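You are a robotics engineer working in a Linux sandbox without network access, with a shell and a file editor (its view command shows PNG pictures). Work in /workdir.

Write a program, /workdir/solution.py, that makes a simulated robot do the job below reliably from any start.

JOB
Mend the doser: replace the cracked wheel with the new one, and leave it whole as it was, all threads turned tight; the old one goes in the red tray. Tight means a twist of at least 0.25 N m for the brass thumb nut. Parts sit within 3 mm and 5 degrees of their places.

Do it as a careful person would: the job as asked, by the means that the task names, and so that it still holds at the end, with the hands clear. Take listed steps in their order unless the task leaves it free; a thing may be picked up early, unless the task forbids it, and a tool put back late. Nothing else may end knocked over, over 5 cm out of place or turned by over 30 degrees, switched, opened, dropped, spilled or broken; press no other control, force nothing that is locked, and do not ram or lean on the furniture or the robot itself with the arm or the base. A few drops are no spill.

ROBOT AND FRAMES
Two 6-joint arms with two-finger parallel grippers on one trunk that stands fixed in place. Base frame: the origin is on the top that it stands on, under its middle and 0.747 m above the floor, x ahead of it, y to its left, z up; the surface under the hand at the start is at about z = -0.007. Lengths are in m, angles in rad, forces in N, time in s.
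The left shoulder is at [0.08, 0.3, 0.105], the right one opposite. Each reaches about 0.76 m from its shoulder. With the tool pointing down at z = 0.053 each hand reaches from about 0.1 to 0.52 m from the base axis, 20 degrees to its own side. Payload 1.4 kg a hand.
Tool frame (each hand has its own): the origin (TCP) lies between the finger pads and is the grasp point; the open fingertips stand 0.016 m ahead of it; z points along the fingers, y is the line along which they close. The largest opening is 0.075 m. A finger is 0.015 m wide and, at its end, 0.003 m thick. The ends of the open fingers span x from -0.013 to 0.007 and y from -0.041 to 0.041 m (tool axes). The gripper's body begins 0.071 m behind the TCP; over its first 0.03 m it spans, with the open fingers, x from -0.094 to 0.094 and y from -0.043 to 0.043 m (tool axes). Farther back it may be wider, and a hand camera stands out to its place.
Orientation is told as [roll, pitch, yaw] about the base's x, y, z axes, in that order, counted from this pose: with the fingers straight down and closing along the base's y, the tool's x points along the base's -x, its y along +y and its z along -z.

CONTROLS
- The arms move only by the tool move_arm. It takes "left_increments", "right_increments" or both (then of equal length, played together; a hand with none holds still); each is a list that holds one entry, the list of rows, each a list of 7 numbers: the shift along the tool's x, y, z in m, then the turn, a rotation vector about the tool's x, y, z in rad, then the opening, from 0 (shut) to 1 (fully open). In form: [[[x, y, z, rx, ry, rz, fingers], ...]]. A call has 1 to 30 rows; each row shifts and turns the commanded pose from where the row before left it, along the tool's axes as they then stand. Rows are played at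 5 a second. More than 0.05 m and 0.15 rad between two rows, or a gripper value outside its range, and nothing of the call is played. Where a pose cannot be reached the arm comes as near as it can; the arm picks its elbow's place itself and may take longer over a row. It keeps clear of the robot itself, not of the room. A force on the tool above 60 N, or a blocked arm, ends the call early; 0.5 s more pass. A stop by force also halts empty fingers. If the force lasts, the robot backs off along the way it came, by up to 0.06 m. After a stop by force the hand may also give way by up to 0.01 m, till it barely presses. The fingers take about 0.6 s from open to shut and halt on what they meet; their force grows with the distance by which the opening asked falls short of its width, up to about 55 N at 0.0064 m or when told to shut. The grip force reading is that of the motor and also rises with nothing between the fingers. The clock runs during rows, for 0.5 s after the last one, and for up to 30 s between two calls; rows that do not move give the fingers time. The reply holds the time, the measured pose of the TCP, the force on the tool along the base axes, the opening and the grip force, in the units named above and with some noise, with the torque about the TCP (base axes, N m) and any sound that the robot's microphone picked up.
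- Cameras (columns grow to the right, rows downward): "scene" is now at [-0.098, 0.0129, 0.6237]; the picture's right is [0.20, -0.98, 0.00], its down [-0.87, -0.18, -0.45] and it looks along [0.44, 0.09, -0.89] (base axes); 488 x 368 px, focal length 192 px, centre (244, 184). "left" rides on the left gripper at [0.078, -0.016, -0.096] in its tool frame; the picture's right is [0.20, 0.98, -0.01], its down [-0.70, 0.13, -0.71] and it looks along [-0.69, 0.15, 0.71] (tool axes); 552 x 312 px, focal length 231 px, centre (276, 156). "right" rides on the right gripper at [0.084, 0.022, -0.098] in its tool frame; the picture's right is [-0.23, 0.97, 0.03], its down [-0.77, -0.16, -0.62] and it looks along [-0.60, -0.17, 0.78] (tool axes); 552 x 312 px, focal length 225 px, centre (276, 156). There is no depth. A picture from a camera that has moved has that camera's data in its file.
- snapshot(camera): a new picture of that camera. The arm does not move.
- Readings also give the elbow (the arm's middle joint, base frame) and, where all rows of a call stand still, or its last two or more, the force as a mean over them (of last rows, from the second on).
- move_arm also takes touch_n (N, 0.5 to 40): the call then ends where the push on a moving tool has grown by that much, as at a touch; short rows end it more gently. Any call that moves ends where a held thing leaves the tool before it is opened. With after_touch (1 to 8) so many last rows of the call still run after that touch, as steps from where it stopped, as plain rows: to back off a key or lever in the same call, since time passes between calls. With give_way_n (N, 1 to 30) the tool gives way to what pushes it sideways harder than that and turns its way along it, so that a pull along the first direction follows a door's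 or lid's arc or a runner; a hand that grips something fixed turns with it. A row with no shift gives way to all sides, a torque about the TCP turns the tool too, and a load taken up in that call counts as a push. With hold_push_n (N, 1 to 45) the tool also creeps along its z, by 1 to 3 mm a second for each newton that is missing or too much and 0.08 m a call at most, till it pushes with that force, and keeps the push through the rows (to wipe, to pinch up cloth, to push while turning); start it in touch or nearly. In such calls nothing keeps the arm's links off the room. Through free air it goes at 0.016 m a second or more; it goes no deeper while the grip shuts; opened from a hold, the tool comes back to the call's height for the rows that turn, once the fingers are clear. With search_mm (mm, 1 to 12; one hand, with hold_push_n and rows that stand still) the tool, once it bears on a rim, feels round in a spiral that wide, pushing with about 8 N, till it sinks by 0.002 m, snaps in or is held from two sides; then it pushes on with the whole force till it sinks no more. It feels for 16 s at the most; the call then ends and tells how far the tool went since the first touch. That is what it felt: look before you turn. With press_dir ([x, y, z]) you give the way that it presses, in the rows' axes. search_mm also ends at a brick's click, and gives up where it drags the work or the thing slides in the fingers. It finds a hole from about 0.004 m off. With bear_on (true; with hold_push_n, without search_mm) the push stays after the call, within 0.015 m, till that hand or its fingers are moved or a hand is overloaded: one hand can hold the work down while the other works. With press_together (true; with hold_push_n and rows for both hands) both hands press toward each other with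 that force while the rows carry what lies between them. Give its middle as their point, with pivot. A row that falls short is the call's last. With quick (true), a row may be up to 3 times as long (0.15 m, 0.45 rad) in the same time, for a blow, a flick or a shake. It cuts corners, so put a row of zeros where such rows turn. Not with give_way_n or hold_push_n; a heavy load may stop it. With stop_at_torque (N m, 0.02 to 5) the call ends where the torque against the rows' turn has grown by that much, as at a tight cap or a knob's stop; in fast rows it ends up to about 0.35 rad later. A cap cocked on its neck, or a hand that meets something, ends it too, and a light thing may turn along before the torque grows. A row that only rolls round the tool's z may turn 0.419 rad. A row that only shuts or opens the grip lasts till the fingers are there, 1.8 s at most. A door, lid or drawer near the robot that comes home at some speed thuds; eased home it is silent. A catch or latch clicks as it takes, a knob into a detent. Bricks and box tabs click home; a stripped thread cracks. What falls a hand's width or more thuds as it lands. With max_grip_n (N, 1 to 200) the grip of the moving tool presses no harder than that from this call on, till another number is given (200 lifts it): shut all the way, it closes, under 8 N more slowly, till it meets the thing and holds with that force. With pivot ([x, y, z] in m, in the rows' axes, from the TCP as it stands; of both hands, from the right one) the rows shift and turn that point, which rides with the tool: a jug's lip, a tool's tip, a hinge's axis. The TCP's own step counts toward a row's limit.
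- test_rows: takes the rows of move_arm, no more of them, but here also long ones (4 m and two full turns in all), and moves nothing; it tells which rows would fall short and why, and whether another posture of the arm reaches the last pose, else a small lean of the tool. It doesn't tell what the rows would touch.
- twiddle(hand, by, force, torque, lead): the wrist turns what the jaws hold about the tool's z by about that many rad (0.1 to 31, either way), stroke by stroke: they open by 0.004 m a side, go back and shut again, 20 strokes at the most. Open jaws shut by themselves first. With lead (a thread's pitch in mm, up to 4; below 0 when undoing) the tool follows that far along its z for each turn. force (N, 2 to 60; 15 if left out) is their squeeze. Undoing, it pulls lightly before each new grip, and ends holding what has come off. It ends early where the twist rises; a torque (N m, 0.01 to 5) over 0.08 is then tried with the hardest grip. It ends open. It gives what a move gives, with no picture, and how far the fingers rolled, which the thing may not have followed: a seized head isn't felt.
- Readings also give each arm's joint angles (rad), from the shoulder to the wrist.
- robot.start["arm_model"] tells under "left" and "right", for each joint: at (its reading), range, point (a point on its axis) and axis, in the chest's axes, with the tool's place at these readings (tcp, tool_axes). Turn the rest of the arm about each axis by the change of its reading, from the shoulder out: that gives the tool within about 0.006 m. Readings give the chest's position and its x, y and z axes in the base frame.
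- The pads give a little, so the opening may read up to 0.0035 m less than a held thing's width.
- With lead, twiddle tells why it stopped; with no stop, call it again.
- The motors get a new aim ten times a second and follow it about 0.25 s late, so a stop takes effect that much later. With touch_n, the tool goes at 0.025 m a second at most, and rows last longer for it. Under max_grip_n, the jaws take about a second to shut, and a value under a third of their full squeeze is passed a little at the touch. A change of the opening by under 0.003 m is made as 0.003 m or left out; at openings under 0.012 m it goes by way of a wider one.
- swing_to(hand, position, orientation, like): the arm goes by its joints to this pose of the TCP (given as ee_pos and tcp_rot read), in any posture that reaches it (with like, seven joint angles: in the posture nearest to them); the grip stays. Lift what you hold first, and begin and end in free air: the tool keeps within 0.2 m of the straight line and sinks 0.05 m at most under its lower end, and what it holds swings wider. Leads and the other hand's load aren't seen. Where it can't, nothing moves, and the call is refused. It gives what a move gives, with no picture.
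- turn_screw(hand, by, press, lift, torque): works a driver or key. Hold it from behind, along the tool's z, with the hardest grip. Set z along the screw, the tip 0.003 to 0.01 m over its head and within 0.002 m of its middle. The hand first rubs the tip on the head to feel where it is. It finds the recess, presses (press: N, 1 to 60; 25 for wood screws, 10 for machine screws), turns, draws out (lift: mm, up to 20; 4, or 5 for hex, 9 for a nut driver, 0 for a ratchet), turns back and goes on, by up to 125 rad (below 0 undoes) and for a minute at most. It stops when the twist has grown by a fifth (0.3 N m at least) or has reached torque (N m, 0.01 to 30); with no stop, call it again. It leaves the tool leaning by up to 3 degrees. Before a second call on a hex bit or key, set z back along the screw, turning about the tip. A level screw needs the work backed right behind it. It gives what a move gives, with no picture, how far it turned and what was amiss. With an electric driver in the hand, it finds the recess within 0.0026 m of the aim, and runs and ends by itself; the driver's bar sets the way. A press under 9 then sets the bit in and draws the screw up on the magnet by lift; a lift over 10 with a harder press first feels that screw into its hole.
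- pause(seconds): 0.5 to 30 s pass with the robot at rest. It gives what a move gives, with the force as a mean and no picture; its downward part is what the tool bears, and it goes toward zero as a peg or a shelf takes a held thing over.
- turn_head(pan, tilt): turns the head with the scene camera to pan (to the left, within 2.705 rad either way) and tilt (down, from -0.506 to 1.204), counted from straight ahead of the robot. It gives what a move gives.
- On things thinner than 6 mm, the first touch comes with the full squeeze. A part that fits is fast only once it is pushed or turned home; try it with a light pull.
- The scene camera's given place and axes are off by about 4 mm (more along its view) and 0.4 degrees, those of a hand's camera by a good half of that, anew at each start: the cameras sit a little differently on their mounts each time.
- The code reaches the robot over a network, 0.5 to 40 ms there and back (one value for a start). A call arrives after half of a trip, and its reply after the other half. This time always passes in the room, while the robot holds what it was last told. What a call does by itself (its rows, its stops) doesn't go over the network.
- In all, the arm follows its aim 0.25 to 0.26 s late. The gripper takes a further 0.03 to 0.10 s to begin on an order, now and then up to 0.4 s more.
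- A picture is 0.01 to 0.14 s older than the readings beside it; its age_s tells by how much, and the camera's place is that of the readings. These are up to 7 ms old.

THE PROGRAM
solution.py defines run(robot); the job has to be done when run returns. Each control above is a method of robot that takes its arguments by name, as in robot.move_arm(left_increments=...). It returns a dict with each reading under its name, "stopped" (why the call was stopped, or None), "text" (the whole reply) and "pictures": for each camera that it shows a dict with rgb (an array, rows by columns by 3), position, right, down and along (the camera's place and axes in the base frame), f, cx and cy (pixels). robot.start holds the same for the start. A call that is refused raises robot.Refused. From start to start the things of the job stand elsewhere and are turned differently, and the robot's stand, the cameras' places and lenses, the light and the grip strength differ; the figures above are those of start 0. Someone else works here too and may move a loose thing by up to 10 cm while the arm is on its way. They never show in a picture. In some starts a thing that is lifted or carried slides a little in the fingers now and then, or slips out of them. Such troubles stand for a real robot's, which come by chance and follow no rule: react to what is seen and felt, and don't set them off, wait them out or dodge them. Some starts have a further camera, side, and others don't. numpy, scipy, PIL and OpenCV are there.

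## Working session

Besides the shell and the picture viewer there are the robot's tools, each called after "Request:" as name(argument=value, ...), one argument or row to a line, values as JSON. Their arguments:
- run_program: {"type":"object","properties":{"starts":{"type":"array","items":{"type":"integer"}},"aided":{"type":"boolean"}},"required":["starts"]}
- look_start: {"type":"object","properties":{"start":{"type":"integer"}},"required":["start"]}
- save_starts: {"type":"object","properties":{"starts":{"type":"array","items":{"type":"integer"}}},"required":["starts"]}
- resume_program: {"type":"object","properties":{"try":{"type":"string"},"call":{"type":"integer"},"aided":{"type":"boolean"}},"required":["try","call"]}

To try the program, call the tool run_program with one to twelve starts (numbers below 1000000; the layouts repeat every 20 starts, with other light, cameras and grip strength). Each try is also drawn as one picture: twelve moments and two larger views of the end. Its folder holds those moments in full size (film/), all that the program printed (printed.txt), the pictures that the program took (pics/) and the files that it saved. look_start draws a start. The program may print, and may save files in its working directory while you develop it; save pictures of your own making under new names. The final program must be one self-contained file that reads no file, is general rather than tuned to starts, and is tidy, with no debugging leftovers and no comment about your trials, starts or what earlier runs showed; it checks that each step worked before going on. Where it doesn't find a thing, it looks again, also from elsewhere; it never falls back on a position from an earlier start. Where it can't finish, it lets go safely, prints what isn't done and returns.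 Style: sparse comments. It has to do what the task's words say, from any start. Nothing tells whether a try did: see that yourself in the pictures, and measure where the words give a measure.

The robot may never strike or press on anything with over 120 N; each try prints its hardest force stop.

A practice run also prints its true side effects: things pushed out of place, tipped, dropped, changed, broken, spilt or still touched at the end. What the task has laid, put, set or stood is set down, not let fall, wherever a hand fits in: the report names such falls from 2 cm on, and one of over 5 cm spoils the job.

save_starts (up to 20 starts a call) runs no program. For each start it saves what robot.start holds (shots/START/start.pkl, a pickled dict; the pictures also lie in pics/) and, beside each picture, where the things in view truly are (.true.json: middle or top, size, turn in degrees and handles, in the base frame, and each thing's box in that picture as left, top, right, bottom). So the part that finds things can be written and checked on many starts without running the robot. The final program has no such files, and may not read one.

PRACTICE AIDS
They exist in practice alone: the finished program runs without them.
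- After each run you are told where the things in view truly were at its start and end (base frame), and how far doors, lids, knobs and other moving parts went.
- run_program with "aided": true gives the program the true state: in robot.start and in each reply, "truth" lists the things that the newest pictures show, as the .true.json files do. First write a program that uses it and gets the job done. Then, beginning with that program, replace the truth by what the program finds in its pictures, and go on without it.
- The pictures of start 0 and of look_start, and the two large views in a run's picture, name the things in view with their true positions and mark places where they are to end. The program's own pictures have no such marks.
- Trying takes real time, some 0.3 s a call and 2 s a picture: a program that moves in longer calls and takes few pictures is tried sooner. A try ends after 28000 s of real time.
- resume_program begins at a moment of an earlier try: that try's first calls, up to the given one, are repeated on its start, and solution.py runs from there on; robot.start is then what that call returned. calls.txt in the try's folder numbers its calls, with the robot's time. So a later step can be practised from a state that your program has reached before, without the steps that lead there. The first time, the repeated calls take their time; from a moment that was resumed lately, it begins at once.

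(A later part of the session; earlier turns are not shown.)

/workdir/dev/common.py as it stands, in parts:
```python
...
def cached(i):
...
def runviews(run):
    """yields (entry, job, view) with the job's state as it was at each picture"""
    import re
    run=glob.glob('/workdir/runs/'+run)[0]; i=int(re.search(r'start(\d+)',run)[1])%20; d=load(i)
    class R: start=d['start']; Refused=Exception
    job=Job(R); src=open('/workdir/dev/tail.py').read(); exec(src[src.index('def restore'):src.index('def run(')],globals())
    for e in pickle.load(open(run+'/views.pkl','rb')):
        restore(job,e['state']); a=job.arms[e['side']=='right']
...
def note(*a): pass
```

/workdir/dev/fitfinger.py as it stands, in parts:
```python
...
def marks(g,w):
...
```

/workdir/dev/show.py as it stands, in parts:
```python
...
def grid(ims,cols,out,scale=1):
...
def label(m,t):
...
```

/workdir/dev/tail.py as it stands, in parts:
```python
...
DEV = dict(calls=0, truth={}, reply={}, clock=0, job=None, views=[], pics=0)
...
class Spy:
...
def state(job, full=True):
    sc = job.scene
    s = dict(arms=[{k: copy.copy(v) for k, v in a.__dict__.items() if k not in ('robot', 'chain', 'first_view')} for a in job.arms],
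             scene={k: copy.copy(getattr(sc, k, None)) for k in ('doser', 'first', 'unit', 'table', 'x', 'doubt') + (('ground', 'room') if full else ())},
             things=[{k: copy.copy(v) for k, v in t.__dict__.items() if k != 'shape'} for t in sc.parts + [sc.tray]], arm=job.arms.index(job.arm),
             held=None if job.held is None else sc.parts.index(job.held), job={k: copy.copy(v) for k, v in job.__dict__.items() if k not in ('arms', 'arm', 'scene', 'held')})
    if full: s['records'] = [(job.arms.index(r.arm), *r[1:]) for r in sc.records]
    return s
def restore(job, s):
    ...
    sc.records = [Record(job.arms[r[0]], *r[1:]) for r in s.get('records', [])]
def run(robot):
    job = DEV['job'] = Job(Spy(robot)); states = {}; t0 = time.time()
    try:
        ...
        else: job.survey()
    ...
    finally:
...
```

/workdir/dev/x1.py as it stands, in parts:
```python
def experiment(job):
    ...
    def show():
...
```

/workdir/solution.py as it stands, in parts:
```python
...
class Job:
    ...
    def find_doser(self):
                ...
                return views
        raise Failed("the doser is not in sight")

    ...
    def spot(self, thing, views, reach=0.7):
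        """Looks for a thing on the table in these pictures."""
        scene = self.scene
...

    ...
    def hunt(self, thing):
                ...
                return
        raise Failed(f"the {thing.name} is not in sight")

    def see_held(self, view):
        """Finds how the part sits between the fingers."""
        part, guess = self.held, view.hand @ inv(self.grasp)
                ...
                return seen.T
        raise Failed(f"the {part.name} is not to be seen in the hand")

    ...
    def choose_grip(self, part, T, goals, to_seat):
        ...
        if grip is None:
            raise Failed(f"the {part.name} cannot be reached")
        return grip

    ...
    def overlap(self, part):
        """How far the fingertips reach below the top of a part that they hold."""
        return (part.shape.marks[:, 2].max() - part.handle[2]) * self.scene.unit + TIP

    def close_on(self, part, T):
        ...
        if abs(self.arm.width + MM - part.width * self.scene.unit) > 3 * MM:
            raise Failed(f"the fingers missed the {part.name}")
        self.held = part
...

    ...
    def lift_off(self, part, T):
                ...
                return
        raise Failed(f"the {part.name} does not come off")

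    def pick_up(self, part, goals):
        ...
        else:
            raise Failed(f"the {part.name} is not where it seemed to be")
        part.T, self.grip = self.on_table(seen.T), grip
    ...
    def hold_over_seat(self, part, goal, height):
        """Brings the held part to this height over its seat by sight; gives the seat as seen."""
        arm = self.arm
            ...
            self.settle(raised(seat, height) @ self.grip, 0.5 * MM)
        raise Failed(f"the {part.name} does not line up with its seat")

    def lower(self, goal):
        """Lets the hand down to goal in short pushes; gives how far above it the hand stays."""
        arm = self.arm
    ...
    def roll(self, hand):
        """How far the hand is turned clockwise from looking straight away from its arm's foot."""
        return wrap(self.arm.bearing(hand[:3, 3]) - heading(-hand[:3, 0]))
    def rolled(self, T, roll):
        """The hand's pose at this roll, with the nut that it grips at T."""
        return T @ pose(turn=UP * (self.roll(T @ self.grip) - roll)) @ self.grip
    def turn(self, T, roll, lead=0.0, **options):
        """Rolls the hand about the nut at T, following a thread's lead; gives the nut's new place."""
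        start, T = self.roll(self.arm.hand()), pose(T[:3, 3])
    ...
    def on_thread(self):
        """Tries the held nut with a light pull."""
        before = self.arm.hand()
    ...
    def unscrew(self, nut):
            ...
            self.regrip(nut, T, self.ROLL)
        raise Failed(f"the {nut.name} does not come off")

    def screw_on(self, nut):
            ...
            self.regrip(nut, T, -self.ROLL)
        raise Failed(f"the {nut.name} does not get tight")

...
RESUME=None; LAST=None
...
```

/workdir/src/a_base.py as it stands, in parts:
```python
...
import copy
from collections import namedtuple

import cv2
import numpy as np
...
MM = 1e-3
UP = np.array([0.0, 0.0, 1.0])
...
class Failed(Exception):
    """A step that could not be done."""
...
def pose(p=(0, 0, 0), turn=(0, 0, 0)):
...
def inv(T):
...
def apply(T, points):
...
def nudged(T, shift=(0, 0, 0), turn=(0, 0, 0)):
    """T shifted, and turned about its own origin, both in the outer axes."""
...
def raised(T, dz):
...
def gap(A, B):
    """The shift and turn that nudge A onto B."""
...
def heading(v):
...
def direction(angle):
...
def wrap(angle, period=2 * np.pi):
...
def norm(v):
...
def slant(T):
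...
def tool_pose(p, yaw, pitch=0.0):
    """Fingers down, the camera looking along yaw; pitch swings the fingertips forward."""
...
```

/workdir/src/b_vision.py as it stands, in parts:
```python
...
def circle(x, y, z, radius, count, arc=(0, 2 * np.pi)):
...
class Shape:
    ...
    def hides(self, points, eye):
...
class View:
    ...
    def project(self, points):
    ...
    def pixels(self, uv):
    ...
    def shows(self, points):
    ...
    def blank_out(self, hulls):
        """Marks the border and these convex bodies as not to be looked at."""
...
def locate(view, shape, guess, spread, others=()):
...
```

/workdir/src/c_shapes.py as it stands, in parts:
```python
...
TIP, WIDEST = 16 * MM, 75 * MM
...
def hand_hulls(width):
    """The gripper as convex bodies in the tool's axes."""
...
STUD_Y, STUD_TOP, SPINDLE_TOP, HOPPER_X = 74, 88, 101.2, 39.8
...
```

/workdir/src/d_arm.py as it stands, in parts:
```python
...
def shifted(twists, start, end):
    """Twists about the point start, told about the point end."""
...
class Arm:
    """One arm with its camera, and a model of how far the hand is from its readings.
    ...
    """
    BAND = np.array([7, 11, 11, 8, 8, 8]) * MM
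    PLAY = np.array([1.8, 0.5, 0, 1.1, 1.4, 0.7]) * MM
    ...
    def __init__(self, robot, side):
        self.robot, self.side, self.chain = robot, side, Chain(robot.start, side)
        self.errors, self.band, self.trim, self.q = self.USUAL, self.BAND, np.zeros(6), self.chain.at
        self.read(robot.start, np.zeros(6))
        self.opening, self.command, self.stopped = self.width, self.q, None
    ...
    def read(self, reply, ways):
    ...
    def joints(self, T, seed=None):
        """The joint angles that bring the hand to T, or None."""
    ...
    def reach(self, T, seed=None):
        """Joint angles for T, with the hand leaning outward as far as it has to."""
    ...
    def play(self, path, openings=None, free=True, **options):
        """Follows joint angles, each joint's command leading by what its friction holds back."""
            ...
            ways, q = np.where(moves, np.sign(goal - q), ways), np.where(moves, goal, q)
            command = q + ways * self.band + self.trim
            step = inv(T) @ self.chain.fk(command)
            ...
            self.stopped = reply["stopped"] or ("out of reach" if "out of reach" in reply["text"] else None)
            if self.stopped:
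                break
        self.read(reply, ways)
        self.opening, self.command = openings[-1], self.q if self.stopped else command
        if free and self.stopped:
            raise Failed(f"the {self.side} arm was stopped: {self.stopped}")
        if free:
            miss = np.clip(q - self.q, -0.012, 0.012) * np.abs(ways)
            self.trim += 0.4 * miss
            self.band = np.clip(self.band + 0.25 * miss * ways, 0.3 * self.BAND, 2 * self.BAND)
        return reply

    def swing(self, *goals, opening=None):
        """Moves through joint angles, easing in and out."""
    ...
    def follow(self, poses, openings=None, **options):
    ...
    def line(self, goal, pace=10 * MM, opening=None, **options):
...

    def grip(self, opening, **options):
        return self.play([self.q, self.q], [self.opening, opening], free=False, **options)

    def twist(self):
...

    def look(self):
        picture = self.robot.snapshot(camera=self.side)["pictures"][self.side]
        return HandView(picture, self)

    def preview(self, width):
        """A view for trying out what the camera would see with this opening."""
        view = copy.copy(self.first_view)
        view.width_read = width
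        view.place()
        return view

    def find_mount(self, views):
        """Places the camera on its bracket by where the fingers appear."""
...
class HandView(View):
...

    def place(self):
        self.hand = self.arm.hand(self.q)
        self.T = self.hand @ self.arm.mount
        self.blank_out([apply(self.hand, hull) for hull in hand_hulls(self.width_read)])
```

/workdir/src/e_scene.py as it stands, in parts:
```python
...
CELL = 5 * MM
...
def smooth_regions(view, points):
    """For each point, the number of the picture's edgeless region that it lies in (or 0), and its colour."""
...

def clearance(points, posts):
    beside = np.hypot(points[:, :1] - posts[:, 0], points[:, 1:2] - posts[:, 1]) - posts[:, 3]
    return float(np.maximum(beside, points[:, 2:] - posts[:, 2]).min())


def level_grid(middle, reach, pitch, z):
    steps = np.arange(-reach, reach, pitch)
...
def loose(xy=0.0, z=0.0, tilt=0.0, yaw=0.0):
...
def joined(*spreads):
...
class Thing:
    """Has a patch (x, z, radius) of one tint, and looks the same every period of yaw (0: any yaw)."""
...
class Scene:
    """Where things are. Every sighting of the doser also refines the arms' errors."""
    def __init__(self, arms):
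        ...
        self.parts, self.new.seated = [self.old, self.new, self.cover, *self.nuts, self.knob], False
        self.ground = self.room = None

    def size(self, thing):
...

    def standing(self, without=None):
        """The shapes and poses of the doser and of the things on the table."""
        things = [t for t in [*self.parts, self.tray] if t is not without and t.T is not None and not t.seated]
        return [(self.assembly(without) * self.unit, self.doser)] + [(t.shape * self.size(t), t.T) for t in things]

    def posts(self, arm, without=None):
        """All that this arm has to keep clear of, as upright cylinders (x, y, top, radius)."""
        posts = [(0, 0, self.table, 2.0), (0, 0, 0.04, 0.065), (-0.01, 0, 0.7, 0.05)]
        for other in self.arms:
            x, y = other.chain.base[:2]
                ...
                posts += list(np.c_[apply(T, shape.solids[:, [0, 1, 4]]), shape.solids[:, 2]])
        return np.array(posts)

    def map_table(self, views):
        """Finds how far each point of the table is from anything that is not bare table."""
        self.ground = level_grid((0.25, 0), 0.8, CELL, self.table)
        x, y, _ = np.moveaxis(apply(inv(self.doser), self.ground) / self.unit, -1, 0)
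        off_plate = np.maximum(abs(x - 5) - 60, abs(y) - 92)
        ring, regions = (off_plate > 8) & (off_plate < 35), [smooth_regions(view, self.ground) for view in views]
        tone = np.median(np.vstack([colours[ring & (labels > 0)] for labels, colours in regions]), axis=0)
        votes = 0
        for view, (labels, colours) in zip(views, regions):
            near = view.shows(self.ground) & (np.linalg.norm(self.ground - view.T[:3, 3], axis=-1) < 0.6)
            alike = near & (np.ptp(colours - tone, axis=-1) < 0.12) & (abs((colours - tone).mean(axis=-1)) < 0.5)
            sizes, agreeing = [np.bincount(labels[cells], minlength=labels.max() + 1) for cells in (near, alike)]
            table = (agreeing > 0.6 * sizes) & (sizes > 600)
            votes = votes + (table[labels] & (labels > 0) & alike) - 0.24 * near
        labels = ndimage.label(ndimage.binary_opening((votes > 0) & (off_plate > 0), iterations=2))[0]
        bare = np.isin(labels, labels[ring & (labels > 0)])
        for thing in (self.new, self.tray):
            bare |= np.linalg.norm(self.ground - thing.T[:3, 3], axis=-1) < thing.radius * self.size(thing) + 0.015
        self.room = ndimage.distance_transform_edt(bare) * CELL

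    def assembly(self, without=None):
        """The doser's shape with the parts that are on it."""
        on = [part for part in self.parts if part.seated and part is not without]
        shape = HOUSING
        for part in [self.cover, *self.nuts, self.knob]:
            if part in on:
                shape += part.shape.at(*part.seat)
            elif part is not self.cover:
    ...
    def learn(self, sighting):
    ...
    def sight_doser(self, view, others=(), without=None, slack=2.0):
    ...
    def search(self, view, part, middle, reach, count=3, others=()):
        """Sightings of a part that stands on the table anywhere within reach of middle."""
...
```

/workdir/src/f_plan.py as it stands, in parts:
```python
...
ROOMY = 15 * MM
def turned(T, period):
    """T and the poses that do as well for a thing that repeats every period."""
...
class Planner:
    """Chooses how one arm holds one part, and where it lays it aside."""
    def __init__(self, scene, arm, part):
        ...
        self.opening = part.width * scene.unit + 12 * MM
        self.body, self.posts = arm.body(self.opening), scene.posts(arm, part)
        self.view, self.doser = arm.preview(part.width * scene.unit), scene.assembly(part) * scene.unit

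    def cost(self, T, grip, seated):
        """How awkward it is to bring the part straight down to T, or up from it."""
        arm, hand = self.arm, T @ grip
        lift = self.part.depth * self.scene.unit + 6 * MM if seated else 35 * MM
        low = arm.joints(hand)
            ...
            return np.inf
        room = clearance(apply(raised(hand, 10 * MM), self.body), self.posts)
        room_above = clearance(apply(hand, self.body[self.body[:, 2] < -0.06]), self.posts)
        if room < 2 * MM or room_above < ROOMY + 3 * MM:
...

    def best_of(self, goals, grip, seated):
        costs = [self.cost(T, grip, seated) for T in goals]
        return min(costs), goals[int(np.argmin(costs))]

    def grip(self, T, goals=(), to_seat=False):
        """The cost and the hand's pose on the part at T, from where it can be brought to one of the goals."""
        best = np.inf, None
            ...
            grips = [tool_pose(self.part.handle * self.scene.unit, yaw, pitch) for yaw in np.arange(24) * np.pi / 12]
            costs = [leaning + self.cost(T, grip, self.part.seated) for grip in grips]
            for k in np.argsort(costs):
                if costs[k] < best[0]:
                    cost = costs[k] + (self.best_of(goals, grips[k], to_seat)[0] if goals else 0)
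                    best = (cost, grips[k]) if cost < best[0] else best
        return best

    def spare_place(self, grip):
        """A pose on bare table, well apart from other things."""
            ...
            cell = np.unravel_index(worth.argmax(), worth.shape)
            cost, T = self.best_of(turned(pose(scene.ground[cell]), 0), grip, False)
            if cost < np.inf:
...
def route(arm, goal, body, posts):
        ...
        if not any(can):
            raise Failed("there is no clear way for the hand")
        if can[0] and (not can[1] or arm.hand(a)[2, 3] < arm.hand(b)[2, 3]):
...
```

```bash
cd /workdir && cp -r src dev/src_019 && python - <<'E'
import re
def sub(path, old, new, count=1):
    s=open(path).read(); assert old in s, (path, old); open(path,'w').write(s.replace(old,new,count))
p='src/d_arm.py'
sub(p,"BAND = np.array([7, 11, 11, 8, 8, 8]) * MM","BAND = np.array([6.5, 11, 9, 8.5, 8.5, 7.5]) * MM")
sub(p,"""        self.errors, self.band, self.trim, self.q = self.USUAL, self.BAND, np.zeros(6), self.chain.at
""","""        self.errors, self.gain, self.q = self.USUAL, np.ones(6), self.chain.at
""")
sub(p,"command = q + ways * self.band + self.trim","command = q + ways * self.BAND")
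sub(p,"""        if free and self.stopped:
            raise Failed(f"the {self.side} arm was stopped: {self.stopped}")
        if free:
            miss = np.clip(q - self.q, -0.012, 0.012) * np.abs(ways)
            self.trim += 0.4 * miss
            self.band = np.clip(self.band + 0.25 * miss * ways, 0.3 * self.BAND, 2 * self.BAND)
        return reply
""","""        if self.stopped:
            self.gain = np.ones(6)
            if free or "left the tool" in self.stopped:
                raise Failed(f"the {self.side} arm was stopped: {self.stopped}")
        elif free:
            # The robot does not tell its commanded pose; where the free arm comes to rest does.
            command = command + self.gain * (self.q - q) * np.abs(ways)
            self.command = np.clip(command, self.q - 2 * self.BAND, self.q + 2 * self.BAND)
            self.gain = np.maximum(self.gain / (1 + self.gain * np.abs(ways)), 0.25)
        return reply
""")
sub(p,"""    def grip(self, opening, **options):
        return self.play([self.q, self.q], [self.opening, opening], free=False, **options)
""","""    def grip(self, opening):
        self.play([self.q, self.q], [self.opening, opening], free=opening > 0)
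""")
sub(p,'''    def look(self):
        picture = self.robot.snapshot(camera=self.side)["pictures"][self.side]
        return HandView(picture, self)

    def preview(self, width):
        """A view for trying out what the camera would see with this opening."""
        view = copy.copy(self.first_view)
        view.width_read = width
        view.place()
        return view
''','''    def look(self):
        return HandView(self.robot.snapshot(camera=self.side)["pictures"][self.side], self)

    def preview(self, width, load=()):
        """A view for trying out what the camera would see with this opening and load."""
        view = copy.copy(self.first_view)
        view.width_read = width
        return view.place(load)
''')
sub(p,'''    def place(self):
        self.hand = self.arm.hand(self.q)
        self.T = self.hand @ self.arm.mount
        self.blank_out([apply(self.hand, hull) for hull in hand_hulls(self.width_read)])
''','''    def place(self, load=()):
        self.hand = self.arm.hand(self.q)
        self.T = self.hand @ self.arm.mount
        self.blank_out([apply(self.hand, hull) for hull in [*hand_hulls(self.width_read), *load]])
        return self
''')

p='src/e_scene.py'
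sub(p,'''def clearance(points, posts):
    beside = np.hypot(points[:, :1] - posts[:, 0], points[:, 1:2] - posts[:, 1]) - posts[:, 3]
    return float(np.maximum(beside, points[:, 2:] - posts[:, 2]).min())


''','''def depth_in(cells):
    return ndimage.distance_transform_edt(cells) * CELL


''')
sub(p,"        self.ground = self.room = None\n","""        self.ground, self.tone = level_grid((0.25, 0), 0.8, CELL, self.table), None
        self.votes = self.room = self.heights = np.zeros(self.ground.shape[:2])
""")
sub(p,'''    def standing(self, without=None):
        """The shapes and poses of the doser and of the things on the table."""
        things = [t for t in [*self.parts, self.tray] if t is not without and t.T is not None and not t.seated]
        return [(self.assembly(without) * self.unit, self.doser)] + [(t.shape * self.size(t), t.T) for t in things]

    def posts(self, arm, without=None):
        """All that this arm has to keep clear of, as upright cylinders (x, y, top, radius)."""
        posts = [(0, 0, self.table, 2.0), (0, 0, 0.04, 0.065), (-0.01, 0, 0.7, 0.05)]
''','''    def lying(self, without=None):
        return [t for t in [self.tray, *self.parts] if t is not without and t.T is not None and not t.seated]

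    def standing(self, without=None):
        """The shapes and poses of the doser and of the things on the table."""
        things = [(thing.shape * self.size(thing), thing.T) for thing in self.lying(without)]
        return [(self.assembly(without) * self.unit, self.doser), *things]

    def obstacles(self, arm, without=None, floor=0.0):
        """A function that tells how far points stay from all that this arm has to keep clear of."""
        posts = [(0, 0, 0.04, 0.065), (-0.01, 0, 0.7, 0.05)]
''')
sub(p,'''        return np.array(posts)
''','''        posts, heights = np.array(posts), self.table + np.maximum(self.heights, floor)

        def clearance(points):
            x, y, top, radius = posts.T
            beside = np.hypot(points[:, :1] - x, points[:, 1:2] - y) - radius
            i, j, _ = ((points - self.ground[0, 0]) / CELL).round().astype(int).clip(0, len(heights) - 1).T
            return min(np.maximum(beside, points[:, 2:] - top).min(), (points[:, 2] - heights[i, j]).min())

        return clearance
''')
s=open(p).read(); a=s.index("    def map_table"); b=s.index("    def assembly")
s=s[:a]+'''    def map_table(self, views):
        """Finds the bare table and, from what covers it behind the doser, how high the leaflet may stand."""
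        self.ground[..., 2] = self.table
        x, y, _ = np.moveaxis(apply(inv(self.doser), self.ground) / self.unit, -1, 0)
        off_plate = np.maximum(abs(x - 5) - 60, abs(y) - 92)
        ring, regions = (off_plate > 8) & (off_plate < 35), [smooth_regions(view, self.ground) for view in views]
        if self.tone is None:
            self.tone = np.median(np.vstack([colours[ring & (labels > 0)] for labels, colours in regions]), axis=0)
        for view, (labels, colours) in zip(views, regions):
            near = view.shows(self.ground) & (np.linalg.norm(self.ground - view.T[:3, 3], axis=-1) < 0.6)
            cast = colours - self.tone
            alike = near & (np.ptp(cast, axis=-1) < 0.12) & (abs(cast.mean(axis=-1)) < 0.5)
            sizes, agreeing = [np.bincount(labels[cells], minlength=labels.max() + 1) for cells in (near, alike)]
            table = (agreeing > 0.6 * sizes) & (sizes > 600)
            self.votes = self.votes + (table[labels] & (labels > 0) & alike) - 0.24 * near
        labels = ndimage.label(ndimage.binary_opening((self.votes > 0) & (off_plate > 0), iterations=2))[0]
        bare = np.isin(labels, labels[ring & (labels > 0)])
        for thing in self.lying():
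            bare |= self.distances(thing.T[:3, 3]) < thing.radius * self.size(thing) + 0.015
        core = depth_in(~bare & (x > 92)) > 0.04
        depth = 0.04 + depth_in(core) - depth_in(~core)
        self.room, self.heights = depth_in(bare), np.minimum(0.1 + 2 * depth, 0.3) * (depth > -0.015)

    def distances(self, point):
        return np.linalg.norm(self.ground[..., :2] - point[:2], axis=-1)

'''+s[b:]
open(p,'w').write(s)

p='src/f_plan.py'
sub(p,"self.body, self.posts = arm.body(self.opening), scene.posts(arm, part)","self.body, self.clearance = arm.body(self.opening), scene.obstacles(arm, part)")
sub(p,"clearance(apply(raised(hand, 10 * MM), self.body), self.posts)","self.clearance(apply(raised(hand, 10 * MM), self.body))")
sub(p,"clearance(apply(hand, self.body[self.body[:, 2] < -0.06]), self.posts)","self.clearance(apply(hand, self.body[self.body[:, 2] < -0.06]))")
s=open(p).read(); a=s.index("    def spare_place")
s=s[:a]+'''    def spare_places(self, grip):
        """Poses on bare table, well apart from other things, the best first."""
        scene, room = self.scene, self.scene.room
        for thing in [*scene.parts, scene.tray]:
            if thing is not self.part and thing.T is not None:
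                room = np.minimum(room, scene.distances(thing.T[:3, 3]) - thing.radius * scene.size(thing))
        out, room = scene.distances(self.arm.chain.base), room - self.part.radius * scene.unit
        worth = 25 * np.minimum(room, 0.06) - 100 * (out - 0.27) ** 2 - 2 * scene.distances(scene.doser[:3, 3])
        worth -= 8 * apply(inv(scene.doser), scene.ground)[..., 0].clip(0)
        worth[(room < 8 * MM) | (out > 0.55) | (scene.ground[..., 0] < 0.03)] = -np.inf
        found = []
        while worth.max() > -np.inf and len(found) < 6:
            cell = np.unravel_index(worth.argmax(), worth.shape)
            cost, T = self.best_of(turned(pose([*scene.ground[cell][:2], scene.table]), 0), grip, False)
            if cost < np.inf:
                found.append((cost - worth[cell], T))
            worth[scene.distances(scene.ground[cell]) < 0.03] = -np.inf
        return [T for _, T in sorted(found, key=lambda entry: entry[0])]


def route(arm, goal, body, clearance):
    """Joint angles that lead up, across and down to goal, no higher than the body needs; or None."""
    def room(q):
        return clearance(apply(arm.hand(q), body))

    def column(q):
        T, rungs = arm.hand(q), [q]
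        for lift in np.arange(0.012, 0.3 - T[2, 3], 0.012):
            try:
                rungs.append(arm.reach(raised(T, lift), rungs[-1]))
            except Failed:
                break
        return rungs

    def crossings(a, b):
        yield [a, b]
        for inward in (0.06, 0.12):
            knots = [arm.joints(nudged(T, -inward * direction(arm.bearing(T[:3, 3]))), q)
                     for q in np.linspace(a, b, 5)[1::2] for T in [arm.hand(q)]]
            if all(q is not None for q in knots):
                yield [a, *knots, b]

    def is_clear(a, b):
        count = int(np.abs(a - b) @ [0.5, 0.3, 0.3, 0.2, 0.2, 0.15] / 0.012) + 2
        return all(room(q) >= need for q in np.linspace(a, b, count))

    up, down = column(arm.q), column(goal)
    need = min(ROOMY, max(map(room, up)), max(map(room, down)))
    i, j = [next(k for k, q in enumerate(side) if room(q) >= need) for side in (up, down)]
    while True:
        for knots in crossings(up[i], down[j]):
            if all(map(is_clear, knots, knots[1:])):
                return up[1:i] + knots + down[:j][::-1]
        if i + 1 < len(up) and (j + 1 == len(down) or arm.hand(up[i])[2, 3] < arm.hand(down[j])[2, 3]):
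            i += 1
        elif j + 1 < len(down):
            j += 1
        else:
            return None
'''
open(p,'w').write(s)
E
cat > src/g_job.py <<'E'


# ---------------------------------------------------------------- the job

class Job:
    """While a part is held, grip is the hand's pose in the part's frame, and grasp what it was at first."""
    ROLL, LEAD = 1.8, 1.0 / (2 * np.pi)

    def __init__(self, robot):
        self.arms = [Arm(robot, side) for side in ("left", "right")]
        self.scene, self.arm, self.troubles = Scene(self.arms), None, (Failed, robot.Refused)
        self.held = self.grasp = self.grip = None

    # looking

    def lookout(self, bearing, out, height, roll):
        place = self.arm.chain.base * [1, 1, 0] + out * direction(bearing) + UP * (self.scene.table + height)
        return self.arm.reach(tool_pose(place, bearing - roll * np.sign(self.arm.chain.base[1])))

    def look_down(self, point, roll):
        out = np.clip(norm((point - self.arm.chain.base)[:2]), 0.19, 0.42)
        self.travel(self.lookout(self.arm.bearing(point), out, 0.165, roll), 50 * MM)
        return self.arm.look()

    def perch(self, arm, bearing, roll=0.0, pitch=0.3):
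        bearing, roll = np.sign(arm.chain.base[1]) * np.array([bearing, roll])
        place = arm.chain.base * [1, 1, 0] + 0.2 * direction(bearing) + 0.2 * UP
        return arm.reach(tool_pose(place, bearing, pitch) @ pose(turn=UP * roll))

    def resting(self, arm):
        """Joint angles off to the arm's own side, unless that is toward the wall behind the doser."""
        return min((self.perch(arm, bearing) for bearing in (0, 0.6)),
                   key=lambda q: apply(inv(self.scene.doser), arm.hand(q)[:3, 3])[0])

    def find_doser(self):
        scene, views = self.scene, []
        doser = Thing("doser", scene.assembly(), "orange", (HOPPER_X, 117.6, 19), 2 * np.pi)
        for arm in self.arms:
            arm.swing(arm.reach(raised(arm.hand(), 0.19 - arm.hand()[2, 3])))
        for bearing, pitch in ((0, 0.3), (-0.6, 0.6), (0, 0.7), (-0.3, 0)):
            fresh = [] if views else [arm.first_view for arm in self.arms]
            for arm in self.arms:
                for roll in (1.6, 0.55, -0.55, -1.6):
                    arm.swing(self.perch(arm, bearing, roll, pitch), opening=15 * MM)
                    fresh.append(arm.look())
                if not views:
                    arm.find_mount([view for view in fresh if view.arm is arm])
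            views += fresh
            found = [fit for view in fresh for fit in scene.search(view, doser, (0.3, 0), 0.6)
                     if fit.support > 0.52 and fit.score > 120]
            note("found", *found)
            if found:
                best = max(found, key=lambda fit: fit.score)
                scene.learn(best)
                for view in views:
                    if view is not best.view:
                        self.see_doser(view.place())
                return views
        raise Failed("the doser is not in sight")

    def see_doser(self, view, without=None):
        others = [(self.held.shape * self.scene.unit, view.hand @ inv(self.grip))] if self.held else []
        seen = self.scene.sight_doser(view, others, without)
        note("doser", seen, self.scene.doser)
        if seen and not self.held:
            in_camera = inv(view.T) @ seen.T
            self.scene.learn(seen)
            seen.T = view.place().T @ in_camera
        return seen

    def nearest_first(self):
        return sorted(self.arms, key=lambda arm: norm(arm.chain.base - self.scene.doser[:3, 3]))

    def use(self, arm):
        """Changes over to this arm, which first takes its bearings on the doser."""
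        if arm is self.arm:
            return []
        if self.arm:
            self.travel(self.resting(self.arm))
        self.arm, views, sightings = arm, [], 0
        for y, roll in ((0, -1.6), (0.06, -0.8), (-0.06, -0.3), (-0.06, 0.8), (0.06, 1.2), (0, 1.6)):
            views.append(self.look_down(apply(self.scene.doser, (0, y, 0)), roll))
            sightings += self.see_doser(views[-1]) is not None
        if sightings < 2:
            raise Failed("the doser is not where it seemed to be")
        return views

    def survey(self):
        scene, views = self.scene, self.find_doser()
        near, far = self.nearest_first()
        far.swing(self.resting(far))
        views = [view.place() for view in views + self.use(near)]
        missing = [thing for thing in (scene.tray, scene.new) if not self.spot(thing, views)]
        scene.map_table(views)
        for thing in missing:
            self.hunt(thing)
        # The cover needs the most room, so its place is kept free.
        places = Planner(scene, near, scene.cover).spare_places(tool_pose(scene.cover.handle * scene.unit, 0))
        scene.cover.T = places[0] if places else None

    def spot(self, thing, views, reach=0.7):
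        """Looks for a thing on the table in these pictures."""
        scene = self.scene
        middle = (scene.doser if thing.T is None else thing.T)[:3, 3]
        twins = [other.T for other in scene.lying(thing) if other.shape is thing.shape]
        found = [fit for view in views for fit in scene.search(view, thing, middle, reach, 3, scene.standing(thing))]
        note("spot " + thing.name, *found)
        found = [fit for fit in found if fit.support > 0.65 and fit.count > 0.4 * len(thing.shape.marks)
                 and all(norm(gap(fit.T, T)[:2]) > 0.015 for T in twins)]
        if found:
            thing.T = self.on_table(max(found, key=lambda fit: fit.score + 20 * (fit.view.arm is self.arm)).T)
        return bool(found)

    def on_table(self, T):
        return pose([*T[:2, 3], self.scene.table], UP * heading(T[:3, 0]))

    def hunt(self, thing):
        """Looks for a thing from one lookout after another, each time where it is likeliest to show."""
        scene, arm, load = self.scene, self.arm, self.load()
        middle = (scene.doser if thing.T is None else thing.T)[:3, 3]
        cells = level_grid(middle, 0.5, 0.025, scene.table).reshape(-1, 3)
        odds = (np.linalg.norm(cells - middle, axis=1) + (1 if thing.T is None else 0.05)) ** -3
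        rim = circle(0, 0, 0, thing.radius * scene.size(thing), 6)[:, None, :3]
        width = arm.width if load else 15 * MM
        view, body, clearance, sights = arm.preview(width, load), self.body(), scene.obstacles(arm), []
        for out, bearing, roll in product((0.2, 0.3, 0.4), np.linspace(-1.5, 1.5, 11), (0, 1.5, -1.5)):
            q = self.lookout(bearing, out, 0.15, roll)
            if clearance(apply(arm.hand(q), body)) > ROOMY:
                view.T = arm.hand(q) @ arm.mount
                hidden = scene.assembly().hides(*[apply(inv(scene.doser), p) / scene.unit for p in (cells, view.T[:3, 3])])
                near = np.clip(2 - np.linalg.norm(cells - view.T[:3, 3], axis=1) / 0.3, 0, 1)
                sights.append((q, view.shows(cells + rim).mean(axis=0) ** 3 * near * ~hidden))
        for _ in range(min(12, len(sights))):
            q, shown = sights.pop(int(np.argmax([shown @ odds for _, shown in sights])))
            way = self.way_to(q)
            if way:
                arm.swing(*way, opening=None if load else width)
                view, odds = arm.look().place(load), odds * (1 - 0.9 * shown)
                if self.spot(thing, [view]):
                    return scene.map_table([view])
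        raise Failed(f"the {thing.name} is not in sight")

    def see_held(self, view):
        """Finds how the part sits between the fingers."""
        part, guess, fits = self.held, view.hand @ inv(self.grasp), []
        axes = np.kron(np.eye(2), view.hand[:3, :3])
        for slack in (1, 4):
            spread = axes @ np.diag([1.5 * MM * slack, 0.3 * MM, 0.7 * MM * slack, 0.008, 0.02 * slack, 0.001])
            spread = joined(shifted(spread, view.hand[:3, 3], guess[:3, 3]), self.spin(part, guess, 0.02 * slack))
            fits.append(locate(view, part.shape * self.scene.unit, guess, spread))
        seen = fits[1] if fits[1].support > fits[0].support + 0.05 else fits[0]
        note("held", *fits, seen, guess)
        if seen.support < 0.3 or not self.has(part):
            raise Failed(f"the {part.name} is not to be seen in the hand")
        self.grip = inv(seen.T) @ view.hand
        return seen.T

    def spin(self, part, T, angle):
        return shifted(loose(yaw=angle * (part.period > 0)), apply(T, part.handle * self.scene.unit), T[:3, 3])

    def off_seat(self, part, view):
        """The shift and turn of a part from its seat, or None where this picture does not show it there."""
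        scene, doser = self.scene, self.scene.sight_doser(view)
        seat, others = scene.seat(part, doser and doser.T), scene.standing(part)
        seen = locate(view, part.shape * scene.unit, seat, loose(0.4 * MM, 3 * MM, 0.02, 0.05 * bool(part.period)), others)
        note("off seat", doser, seen, seat)
        return gap(seat, seen.T) if seen.support > 0.45 else None

    # moving

    def load(self):
        return [apply(inv(self.grip), self.held.shape.marks[:, :3] * self.scene.unit)] if self.held else []

    def body(self, opening=0.0):
        points = self.arm.body(max(self.arm.width, opening))
        if self.held:
            underside = self.held.shape.marks[:, :3] * [1, 1, 0] * self.scene.unit
            points = np.vstack([points, apply(inv(self.grip), underside)])
        return points

    def way_to(self, goal, opening=None):
        return route(self.arm, goal, self.body(opening or 0), self.scene.obstacles(self.arm, floor=25 * MM))

    def travel(self, goal, opening=None):
        way = self.way_to(goal, opening)
        if not way:
            raise Failed("there is no clear way for the hand")
        self.arm.swing(*way, opening=opening)

    def settle(self, T, tolerance=0.7 * MM):
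        for attempt in range(4):
            self.arm.line(T)
            miss = gap(self.arm.hand(), T)
            note("settle", miss)
            if norm(miss[:2]) < tolerance and abs(miss[2]) < 1.2 * MM:
                return
            if norm(miss[:3]) > (5 if attempt else 10) * MM:
                raise Failed("something is in the hand's way")

    def choose_grip(self, part, goals):
        for arm in self.nearest_first():
            self.use(arm)
            T = self.scene.seat(part) if part.seated else part.T
            grip = Planner(self.scene, arm, part).grip(T, goals)
            if grip is not None:
                return grip
        raise Failed(f"the {part.name} cannot be reached")

    def opening(self, part):
        return part.width * self.scene.unit + 12 * MM

    def overlap(self, part):
        """How far the fingertips reach below the top of a part that they hold."""
        return (part.shape.marks[:, 2].max() - part.handle[2]) * self.scene.unit + TIP

    def has(self, part):
        return abs(self.arm.width + MM - part.width * self.scene.unit) < 3 * MM

    def close_on(self, part, T):
        self.arm.grip(0.0)
        note("closed", self.arm.width, gap(T @ self.grip, self.arm.hand()))
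        if not self.has(part):
            self.arm.grip(self.opening(part))
            raise Failed(f"the fingers missed the {part.name}")
        grasp = inv(T) @ self.arm.hand()
        grasp[:3, 3] -= grasp[:3, 1] * (grasp[:3, 1] @ (grasp[:3, 3] - part.handle * self.scene.unit))
        self.held, self.grasp, self.grip, part.T = part, grasp, grasp, None

    def take_at_seat(self, part, grip):
        """Shuts the fingers on a part on the doser; gives the part's pose."""
        scene, arm = self.scene, self.arm
        self.travel(arm.reach(raised(scene.seat(part) @ grip, self.overlap(part) + 10 * MM)), self.opening(part))
        seen = self.see_doser(arm.look())
        T, self.grip = scene.seat(part, seen and seen.T), grip
        self.settle(T @ grip)
        self.close_on(part, T)
        return T

    def lift_off(self, part, T):
        arm = self.arm
        clear = raised(arm.hand(), (T @ self.grip)[2, 3] + part.depth * self.scene.unit + 6 * MM - arm.hand()[2, 3])
        for extra in (0, 8 * MM, 16 * MM):
            arm.line(raised(clear, extra), 5 * MM, free=False)
            note("lift", gap(clear, arm.hand()))
            if arm.hand()[2, 3] > clear[2, 3] - 5 * MM:
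                part.seated = False
                self.see_held(arm.look())
                return
        raise Failed(f"the {part.name} does not come off")

    def pick_up(self, part, goals):
        scene = self.scene
        for _ in range(5):
            grip, arm = self.choose_grip(part, goals), self.arm
            self.travel(arm.reach(raised(part.T @ grip, self.overlap(part) + 20 * MM)), self.opening(part) + 8 * MM)
            view = arm.look()
            spread = joined(scene.spread(view, part.T[:3, 3]), loose(2 * MM), self.spin(part, part.T, 0.03))
            seen = locate(view, part.shape * scene.unit, part.T, spread, scene.standing(part))
            note("lying", seen, part.T)
            if seen.support > 0.5:
                break
            if not self.spot(part, [view], 0.15):
                self.hunt(part)
        else:
            raise Failed(f"the {part.name} is not where it seemed to be")
        part.T, self.grip = self.on_table(seen.T), grip
        self.settle(seen.T @ grip)
        self.close_on(part, seen.T)
        arm.line(raised(arm.hand(), 15 * MM), 5 * MM)
        self.see_held(arm.look())

    def fetch(self, part, goals=()):
        """Takes the part from where it is, in a grip that suits one of the goals."""
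        if part.seated and part in self.scene.nuts:
            self.unscrew(part)
        elif part.seated:
            self.lift_off(part, self.take_at_seat(part, self.choose_grip(part, goals)))
        elif part is not self.held:
            self.pick_up(part, goals)

    def lower(self, goal):
        """Lets the hand down to goal in short pushes; gives how far above it the hand stays."""
        arm = self.arm
        while True:
            left = arm.hand()[2, 3] - goal[2, 3]
            arm.line(raised(goal, max(left - 9 * MM, -4 * MM)), 2 * MM, free=False)
            note("lower", gap(goal, arm.hand()), arm)
            now = arm.hand()[2, 3] - goal[2, 3]
            if now < 0.5 * MM or now > left - 1.5 * MM:
                return now

    def set_down(self, places):
        arm, part = self.arm, self.held
        for T in places:
            way = self.way_to(arm.reach(raised(T @ self.grip, 30 * MM)))
            if way:
                break
        else:
            raise Failed(f"there is no room to set the {part.name} down")
        arm.swing(*way)
        self.see_held(arm.look())
        if self.lower(raised(T @ self.grip, -6 * MM)) > 12 * MM:
            raise Failed(f"something lies under the {part.name}")
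        note("down", gap(T @ self.grip, arm.hand()))
        part.T = self.on_table(arm.hand() @ inv(self.grip))
        self.release()

    def release(self):
        part, self.held = self.held, None
        self.arm.grip(self.opening(part))
        self.arm.line(raised(self.arm.hand(), self.overlap(part) + 12 * MM))

    def hold_over_seat(self, part, goal, height):
        """Brings the held part to this height over its seat by sight; gives the seat as seen."""
        for attempt in range(10):
            view = self.arm.look()
            T = self.see_held(view)
            seen = self.see_doser(view)
            seat = (seen.T if seen else self.scene.doser) @ goal
            miss = gap(T, raised(seat, height))
            note("over", miss)
            if norm(miss[:2]) < (0.5 + 0.08 * attempt) * MM and abs(miss[2]) < 2 * MM and norm(miss[3:]) < 0.02:
                return seat
            self.settle(raised(seat, height) @ self.grip, 0.5 * MM)
        raise Failed(f"the {part.name} does not line up with its seat")

    def slide_on(self, part, goals, entry, rest=0.0):
        """Lets the held part down its pins from entry to rest (mm above its seat); gives the seat as seen."""
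        scene, arm = self.scene, self.arm
        T = Planner(scene, arm, part).best_of(goals, self.grip)[1]
        self.travel(arm.reach(raised(T @ self.grip, part.depth * scene.unit + 8 * MM)))
        for aside in np.array([(0, 0, 0), (0, 0, 0), (1, 0, 0), (-1, 0, 0), (0, 1, 0), (0, -1, 0)]) * MM:
            seat = self.hold_over_seat(part, inv(scene.doser) @ T @ pose(aside), entry * scene.unit + 3 * MM)
            if self.lower(raised(seat @ self.grip, rest * scene.unit)) < 2 * MM:
                return seat
            arm.line(raised(seat @ self.grip, entry * scene.unit + 6 * MM), 4 * MM)
        raise Failed(f"the {part.name} does not go on")

    # threads

    def roll(self, hand):
        """How far the hand is turned clockwise from looking straight away from its arm's foot."""
        return wrap(self.arm.bearing(hand[:3, 3]) - heading(-hand[:3, 0]))

    def rolled(self, T, roll):
        """The hand's pose at this roll, with the nut that it grips at T."""
        return T @ pose(turn=UP * (self.roll(T @ self.grip) - roll)) @ self.grip

    def turn(self, T, roll, lead=0.0, **options):
        """Rolls the hand about the nut at T, following a thread's lead; gives the nut's new place."""
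        start, T = self.roll(self.arm.hand()), pose(T[:3, 3])
        angles = np.linspace(0, roll - start, int(abs(roll - start) / 0.38) + 2)[1:]
        places = [raised(T, -angle * lead * self.scene.unit) for angle in angles]
        self.arm.follow([self.rolled(place, start + angle) for place, angle in zip(places, angles)], **options)
        return raised(T, (start - self.roll(self.arm.hand())) * lead * self.scene.unit)

    def take_nut(self, nut, roll):
        self.use(self.nearest_first()[0])
        seat = self.scene.seat(nut)
        yaw = self.arm.bearing(seat[:3, 3]) - roll - heading(seat[:3, 0])
        return self.take_at_seat(nut, tool_pose(nut.handle * self.scene.unit, yaw))

    def regrip(self, nut, T, roll):
        self.held, self.grip = None, tool_pose(nut.handle * self.scene.unit, 0)
        self.arm.grip(self.opening(nut))
        T = self.turn(T, roll)
        self.settle(self.rolled(T, roll), 1.0 * MM)
        self.close_on(nut, T)

    def on_thread(self):
        """Tries the held nut with a light pull."""
        before = self.arm.hand()
        self.arm.line(raised(before, 10 * MM), 4 * MM, free=False)
        note("pulled", gap(before, self.arm.hand())[:3], self.arm)
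        return self.arm.hand()[2, 3] < before[2, 3] + 5 * MM

    def unscrew(self, nut):
        seat = T = self.take_nut(nut, self.ROLL)
        for _ in range(20):
            T = raised(self.turn(raised(T, MM), -self.ROLL, self.LEAD, free=False), -MM)
            if not self.on_thread():
                return self.lift_off(nut, seat)
            T[2, 3] = min(T[2, 3], seat[2, 3] + 6 * MM)
            self.regrip(nut, T, self.ROLL)
        raise Failed(f"the {nut.name} does not come off")

    def tighten(self, nut, T):
        """Turns on in small steps; tells whether the nut then bore well over the twist asked for."""
        self.regrip(nut, T, -self.ROLL)
        twists = [0.0]
        for angle in np.arange(0.08, 1.25, 0.08):
            self.turn(T, angle - self.ROLL, free=False)
            twists.append(self.arm.twist())
            note("twist", twists[-1], gap(T @ self.grip, self.arm.hand())[:3], self.arm)
            if np.mean(twists[-2:]) > 0.47:
                break
        return np.mean(twists[-2:]) > 0.32

    # steps

    def take_off(self, part):
        if part.seated or part is self.held:
            self.fetch(part)
            self.set_down(Planner(self.scene, self.arm, part).spare_places(self.grip))

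    def discard(self, part):
        scene, tray = self.scene, self.scene.tray
        self.fetch(part, turned(raised(tray.T, 3 * MM), 0))
        self.hunt(tray)
        cost, T = Planner(scene, self.arm, part).best_of(turned(raised(tray.T, 3 * MM), 0), self.grip)
        self.set_down([T])
        if not self.spot(part, [self.arm.look()], 0.1):
            note("not seen in tray")
        note("in tray", gap(tray.T, part.T))

    def put_on(self, part):
        scene = self.scene
        goals = turned(scene.seat(part), part.period or 2 * np.pi)
        self.fetch(part, goals)
        if part is scene.knob:
            self.press_home(self.slide_on(part, goals, part.depth, 4))
        else:
            self.slide_on(part, goals, STUD_TOP - part.seat[2] if part is scene.cover else part.depth)
        part.seated = True
        self.release()
        self.off_seat(part, self.arm.look())

    def press_home(self, seat):
        for beyond in np.array([14, 21, 28, 35, 42]) * MM:
            reply = self.arm.follow([raised(seat @ self.grip, step - beyond) for step in (5 * MM, 2.5 * MM, 0)], free=False)
            note("pushed", gap(seat @ self.grip, self.arm.hand()), self.arm)
            if "snap" in reply["text"] or self.arm.stopped:
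                return

    def screw_on(self, nut):
        scene = self.scene
        if nut.seated:
            seat = T = self.take_nut(nut, -self.ROLL)
        else:
            self.fetch(nut)
            seat = self.slide_on(nut, [self.rolled(scene.seat(nut), -self.ROLL) @ inv(self.grip)], nut.depth, 5)
            T, nut.seated = raised(seat, 5 * MM), True
        for stroke in range(20):
            T = raised(self.turn(raised(T, -2 * MM), self.ROLL, self.LEAD, free=False, stop_at_torque=0.2), 2 * MM)
            T[2, 3] = max(T[2, 3], seat[2, 3])
            note("turned", gap(T @ self.grip, self.arm.hand())[:3], T[2, 3] - seat[2, 3], self.arm)
            if self.arm.stopped and T[2, 3] < seat[2, 3] + 3 * MM and self.tighten(nut, T):
                self.release()
                self.off_seat(nut, self.arm.look())
                return
            self.regrip(nut, T, -self.ROLL)
        raise Failed(f"the {nut.name} does not get tight")

    def steps(self):
        scene = self.scene
        return [*[("take off", self.take_off, part) for part in (scene.knob, *scene.nuts, scene.cover)],
                ("put in the red tray", self.discard, scene.old),
                *[("put on", self.put_on, part) for part in (scene.new, scene.cover)],
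                *[("screw tight", self.screw_on, nut) for nut in scene.nuts],
                ("put on", self.put_on, scene.knob)]

    # mishaps

    def attempt(self, step, part):
        for tries in range(5):
            try:
                if tries:
                    self.recover()
                return step(part)
            except self.troubles as trouble:
                note("TROUBLE", traceback.format_exc())
                print(f"Trouble: {trouble}.")
        raise Failed(f"five tries with the {part.name} came to nothing")

    def recover(self):
        """Gets the hand free and looks where things now are."""
        arm, part = self.arm, self.held
        if part and part.seated:
            self.release()
        arm.line(raised(arm.hand(), 30 * MM), 5 * MM, free=False)
        if self.held and not self.has(part):
            self.held, part.T = None, self.on_table(arm.hand() @ inv(self.grip))
            seat = self.scene.seat(part)[:3, 3]
            part.seated = any(self.off_seat(part, self.look_down(seat, roll)) is not None for roll in (-1, 1))
        for thing in self.scene.lying():
            self.hunt(thing)

    def withdraw(self):
        """Sets down what is still held and takes the hand away from the work."""
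        if self.held and not self.held.seated:
            try:
                self.set_down(Planner(self.scene, self.arm, self.held).spare_places(self.grip))
            except self.troubles:
                self.lower(raised(self.arm.hand(), self.scene.table - self.arm.hand()[2, 3]))
        if self.held:
            self.release()
        if self.arm:
            self.travel(self.resting(self.arm))


def run(robot):
    job = Job(robot)
    steps = job.steps()
    try:
        job.survey()
        while steps:
            job.attempt(*steps[0][1:])
            steps.pop(0)
    except job.troubles as trouble:
        print(f"Stopped: {trouble}.")
    try:
        job.withdraw()
    except job.troubles as trouble:
        print(f"The hand is not clear: {trouble}.")
    left = "; ".join(f"{words} the {part.name}" for words, _, part in steps)
    print(f"Not done: {left}." if steps else "The doser is mended.")
E
python - <<'E'
def sub(path, old, new, count=1):
    s=open(path).read(); assert old in s, (path, old); open(path,'w').write(s.replace(old,new,count))
sub('/workdir/src/a_base.py',"from collections import namedtuple\n","from collections import namedtuple\nfrom itertools import product\n")
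p='/workdir/src/f_plan.py'
sub(p,'''    def cost(self, T, grip, seated):
        """How awkward it is to bring the part straight down to T, or up from it."""
        arm, hand = self.arm, T @ grip
''','''    def cost(self, T, grip):
        """How awkward it is to bring the part straight down to T, or up from it."""
        arm, hand, seated = self.arm, T @ grip, T[2, 3] > self.scene.table + 0.03
''')
sub(p,'''    def best_of(self, goals, grip, seated):
        costs = [self.cost(T, grip, seated) for T in goals]''','''    def best_of(self, goals, grip):
        costs = [self.cost(T, grip) for T in goals]''')
sub(p,'''    def grip(self, T, goals=(), to_seat=False):
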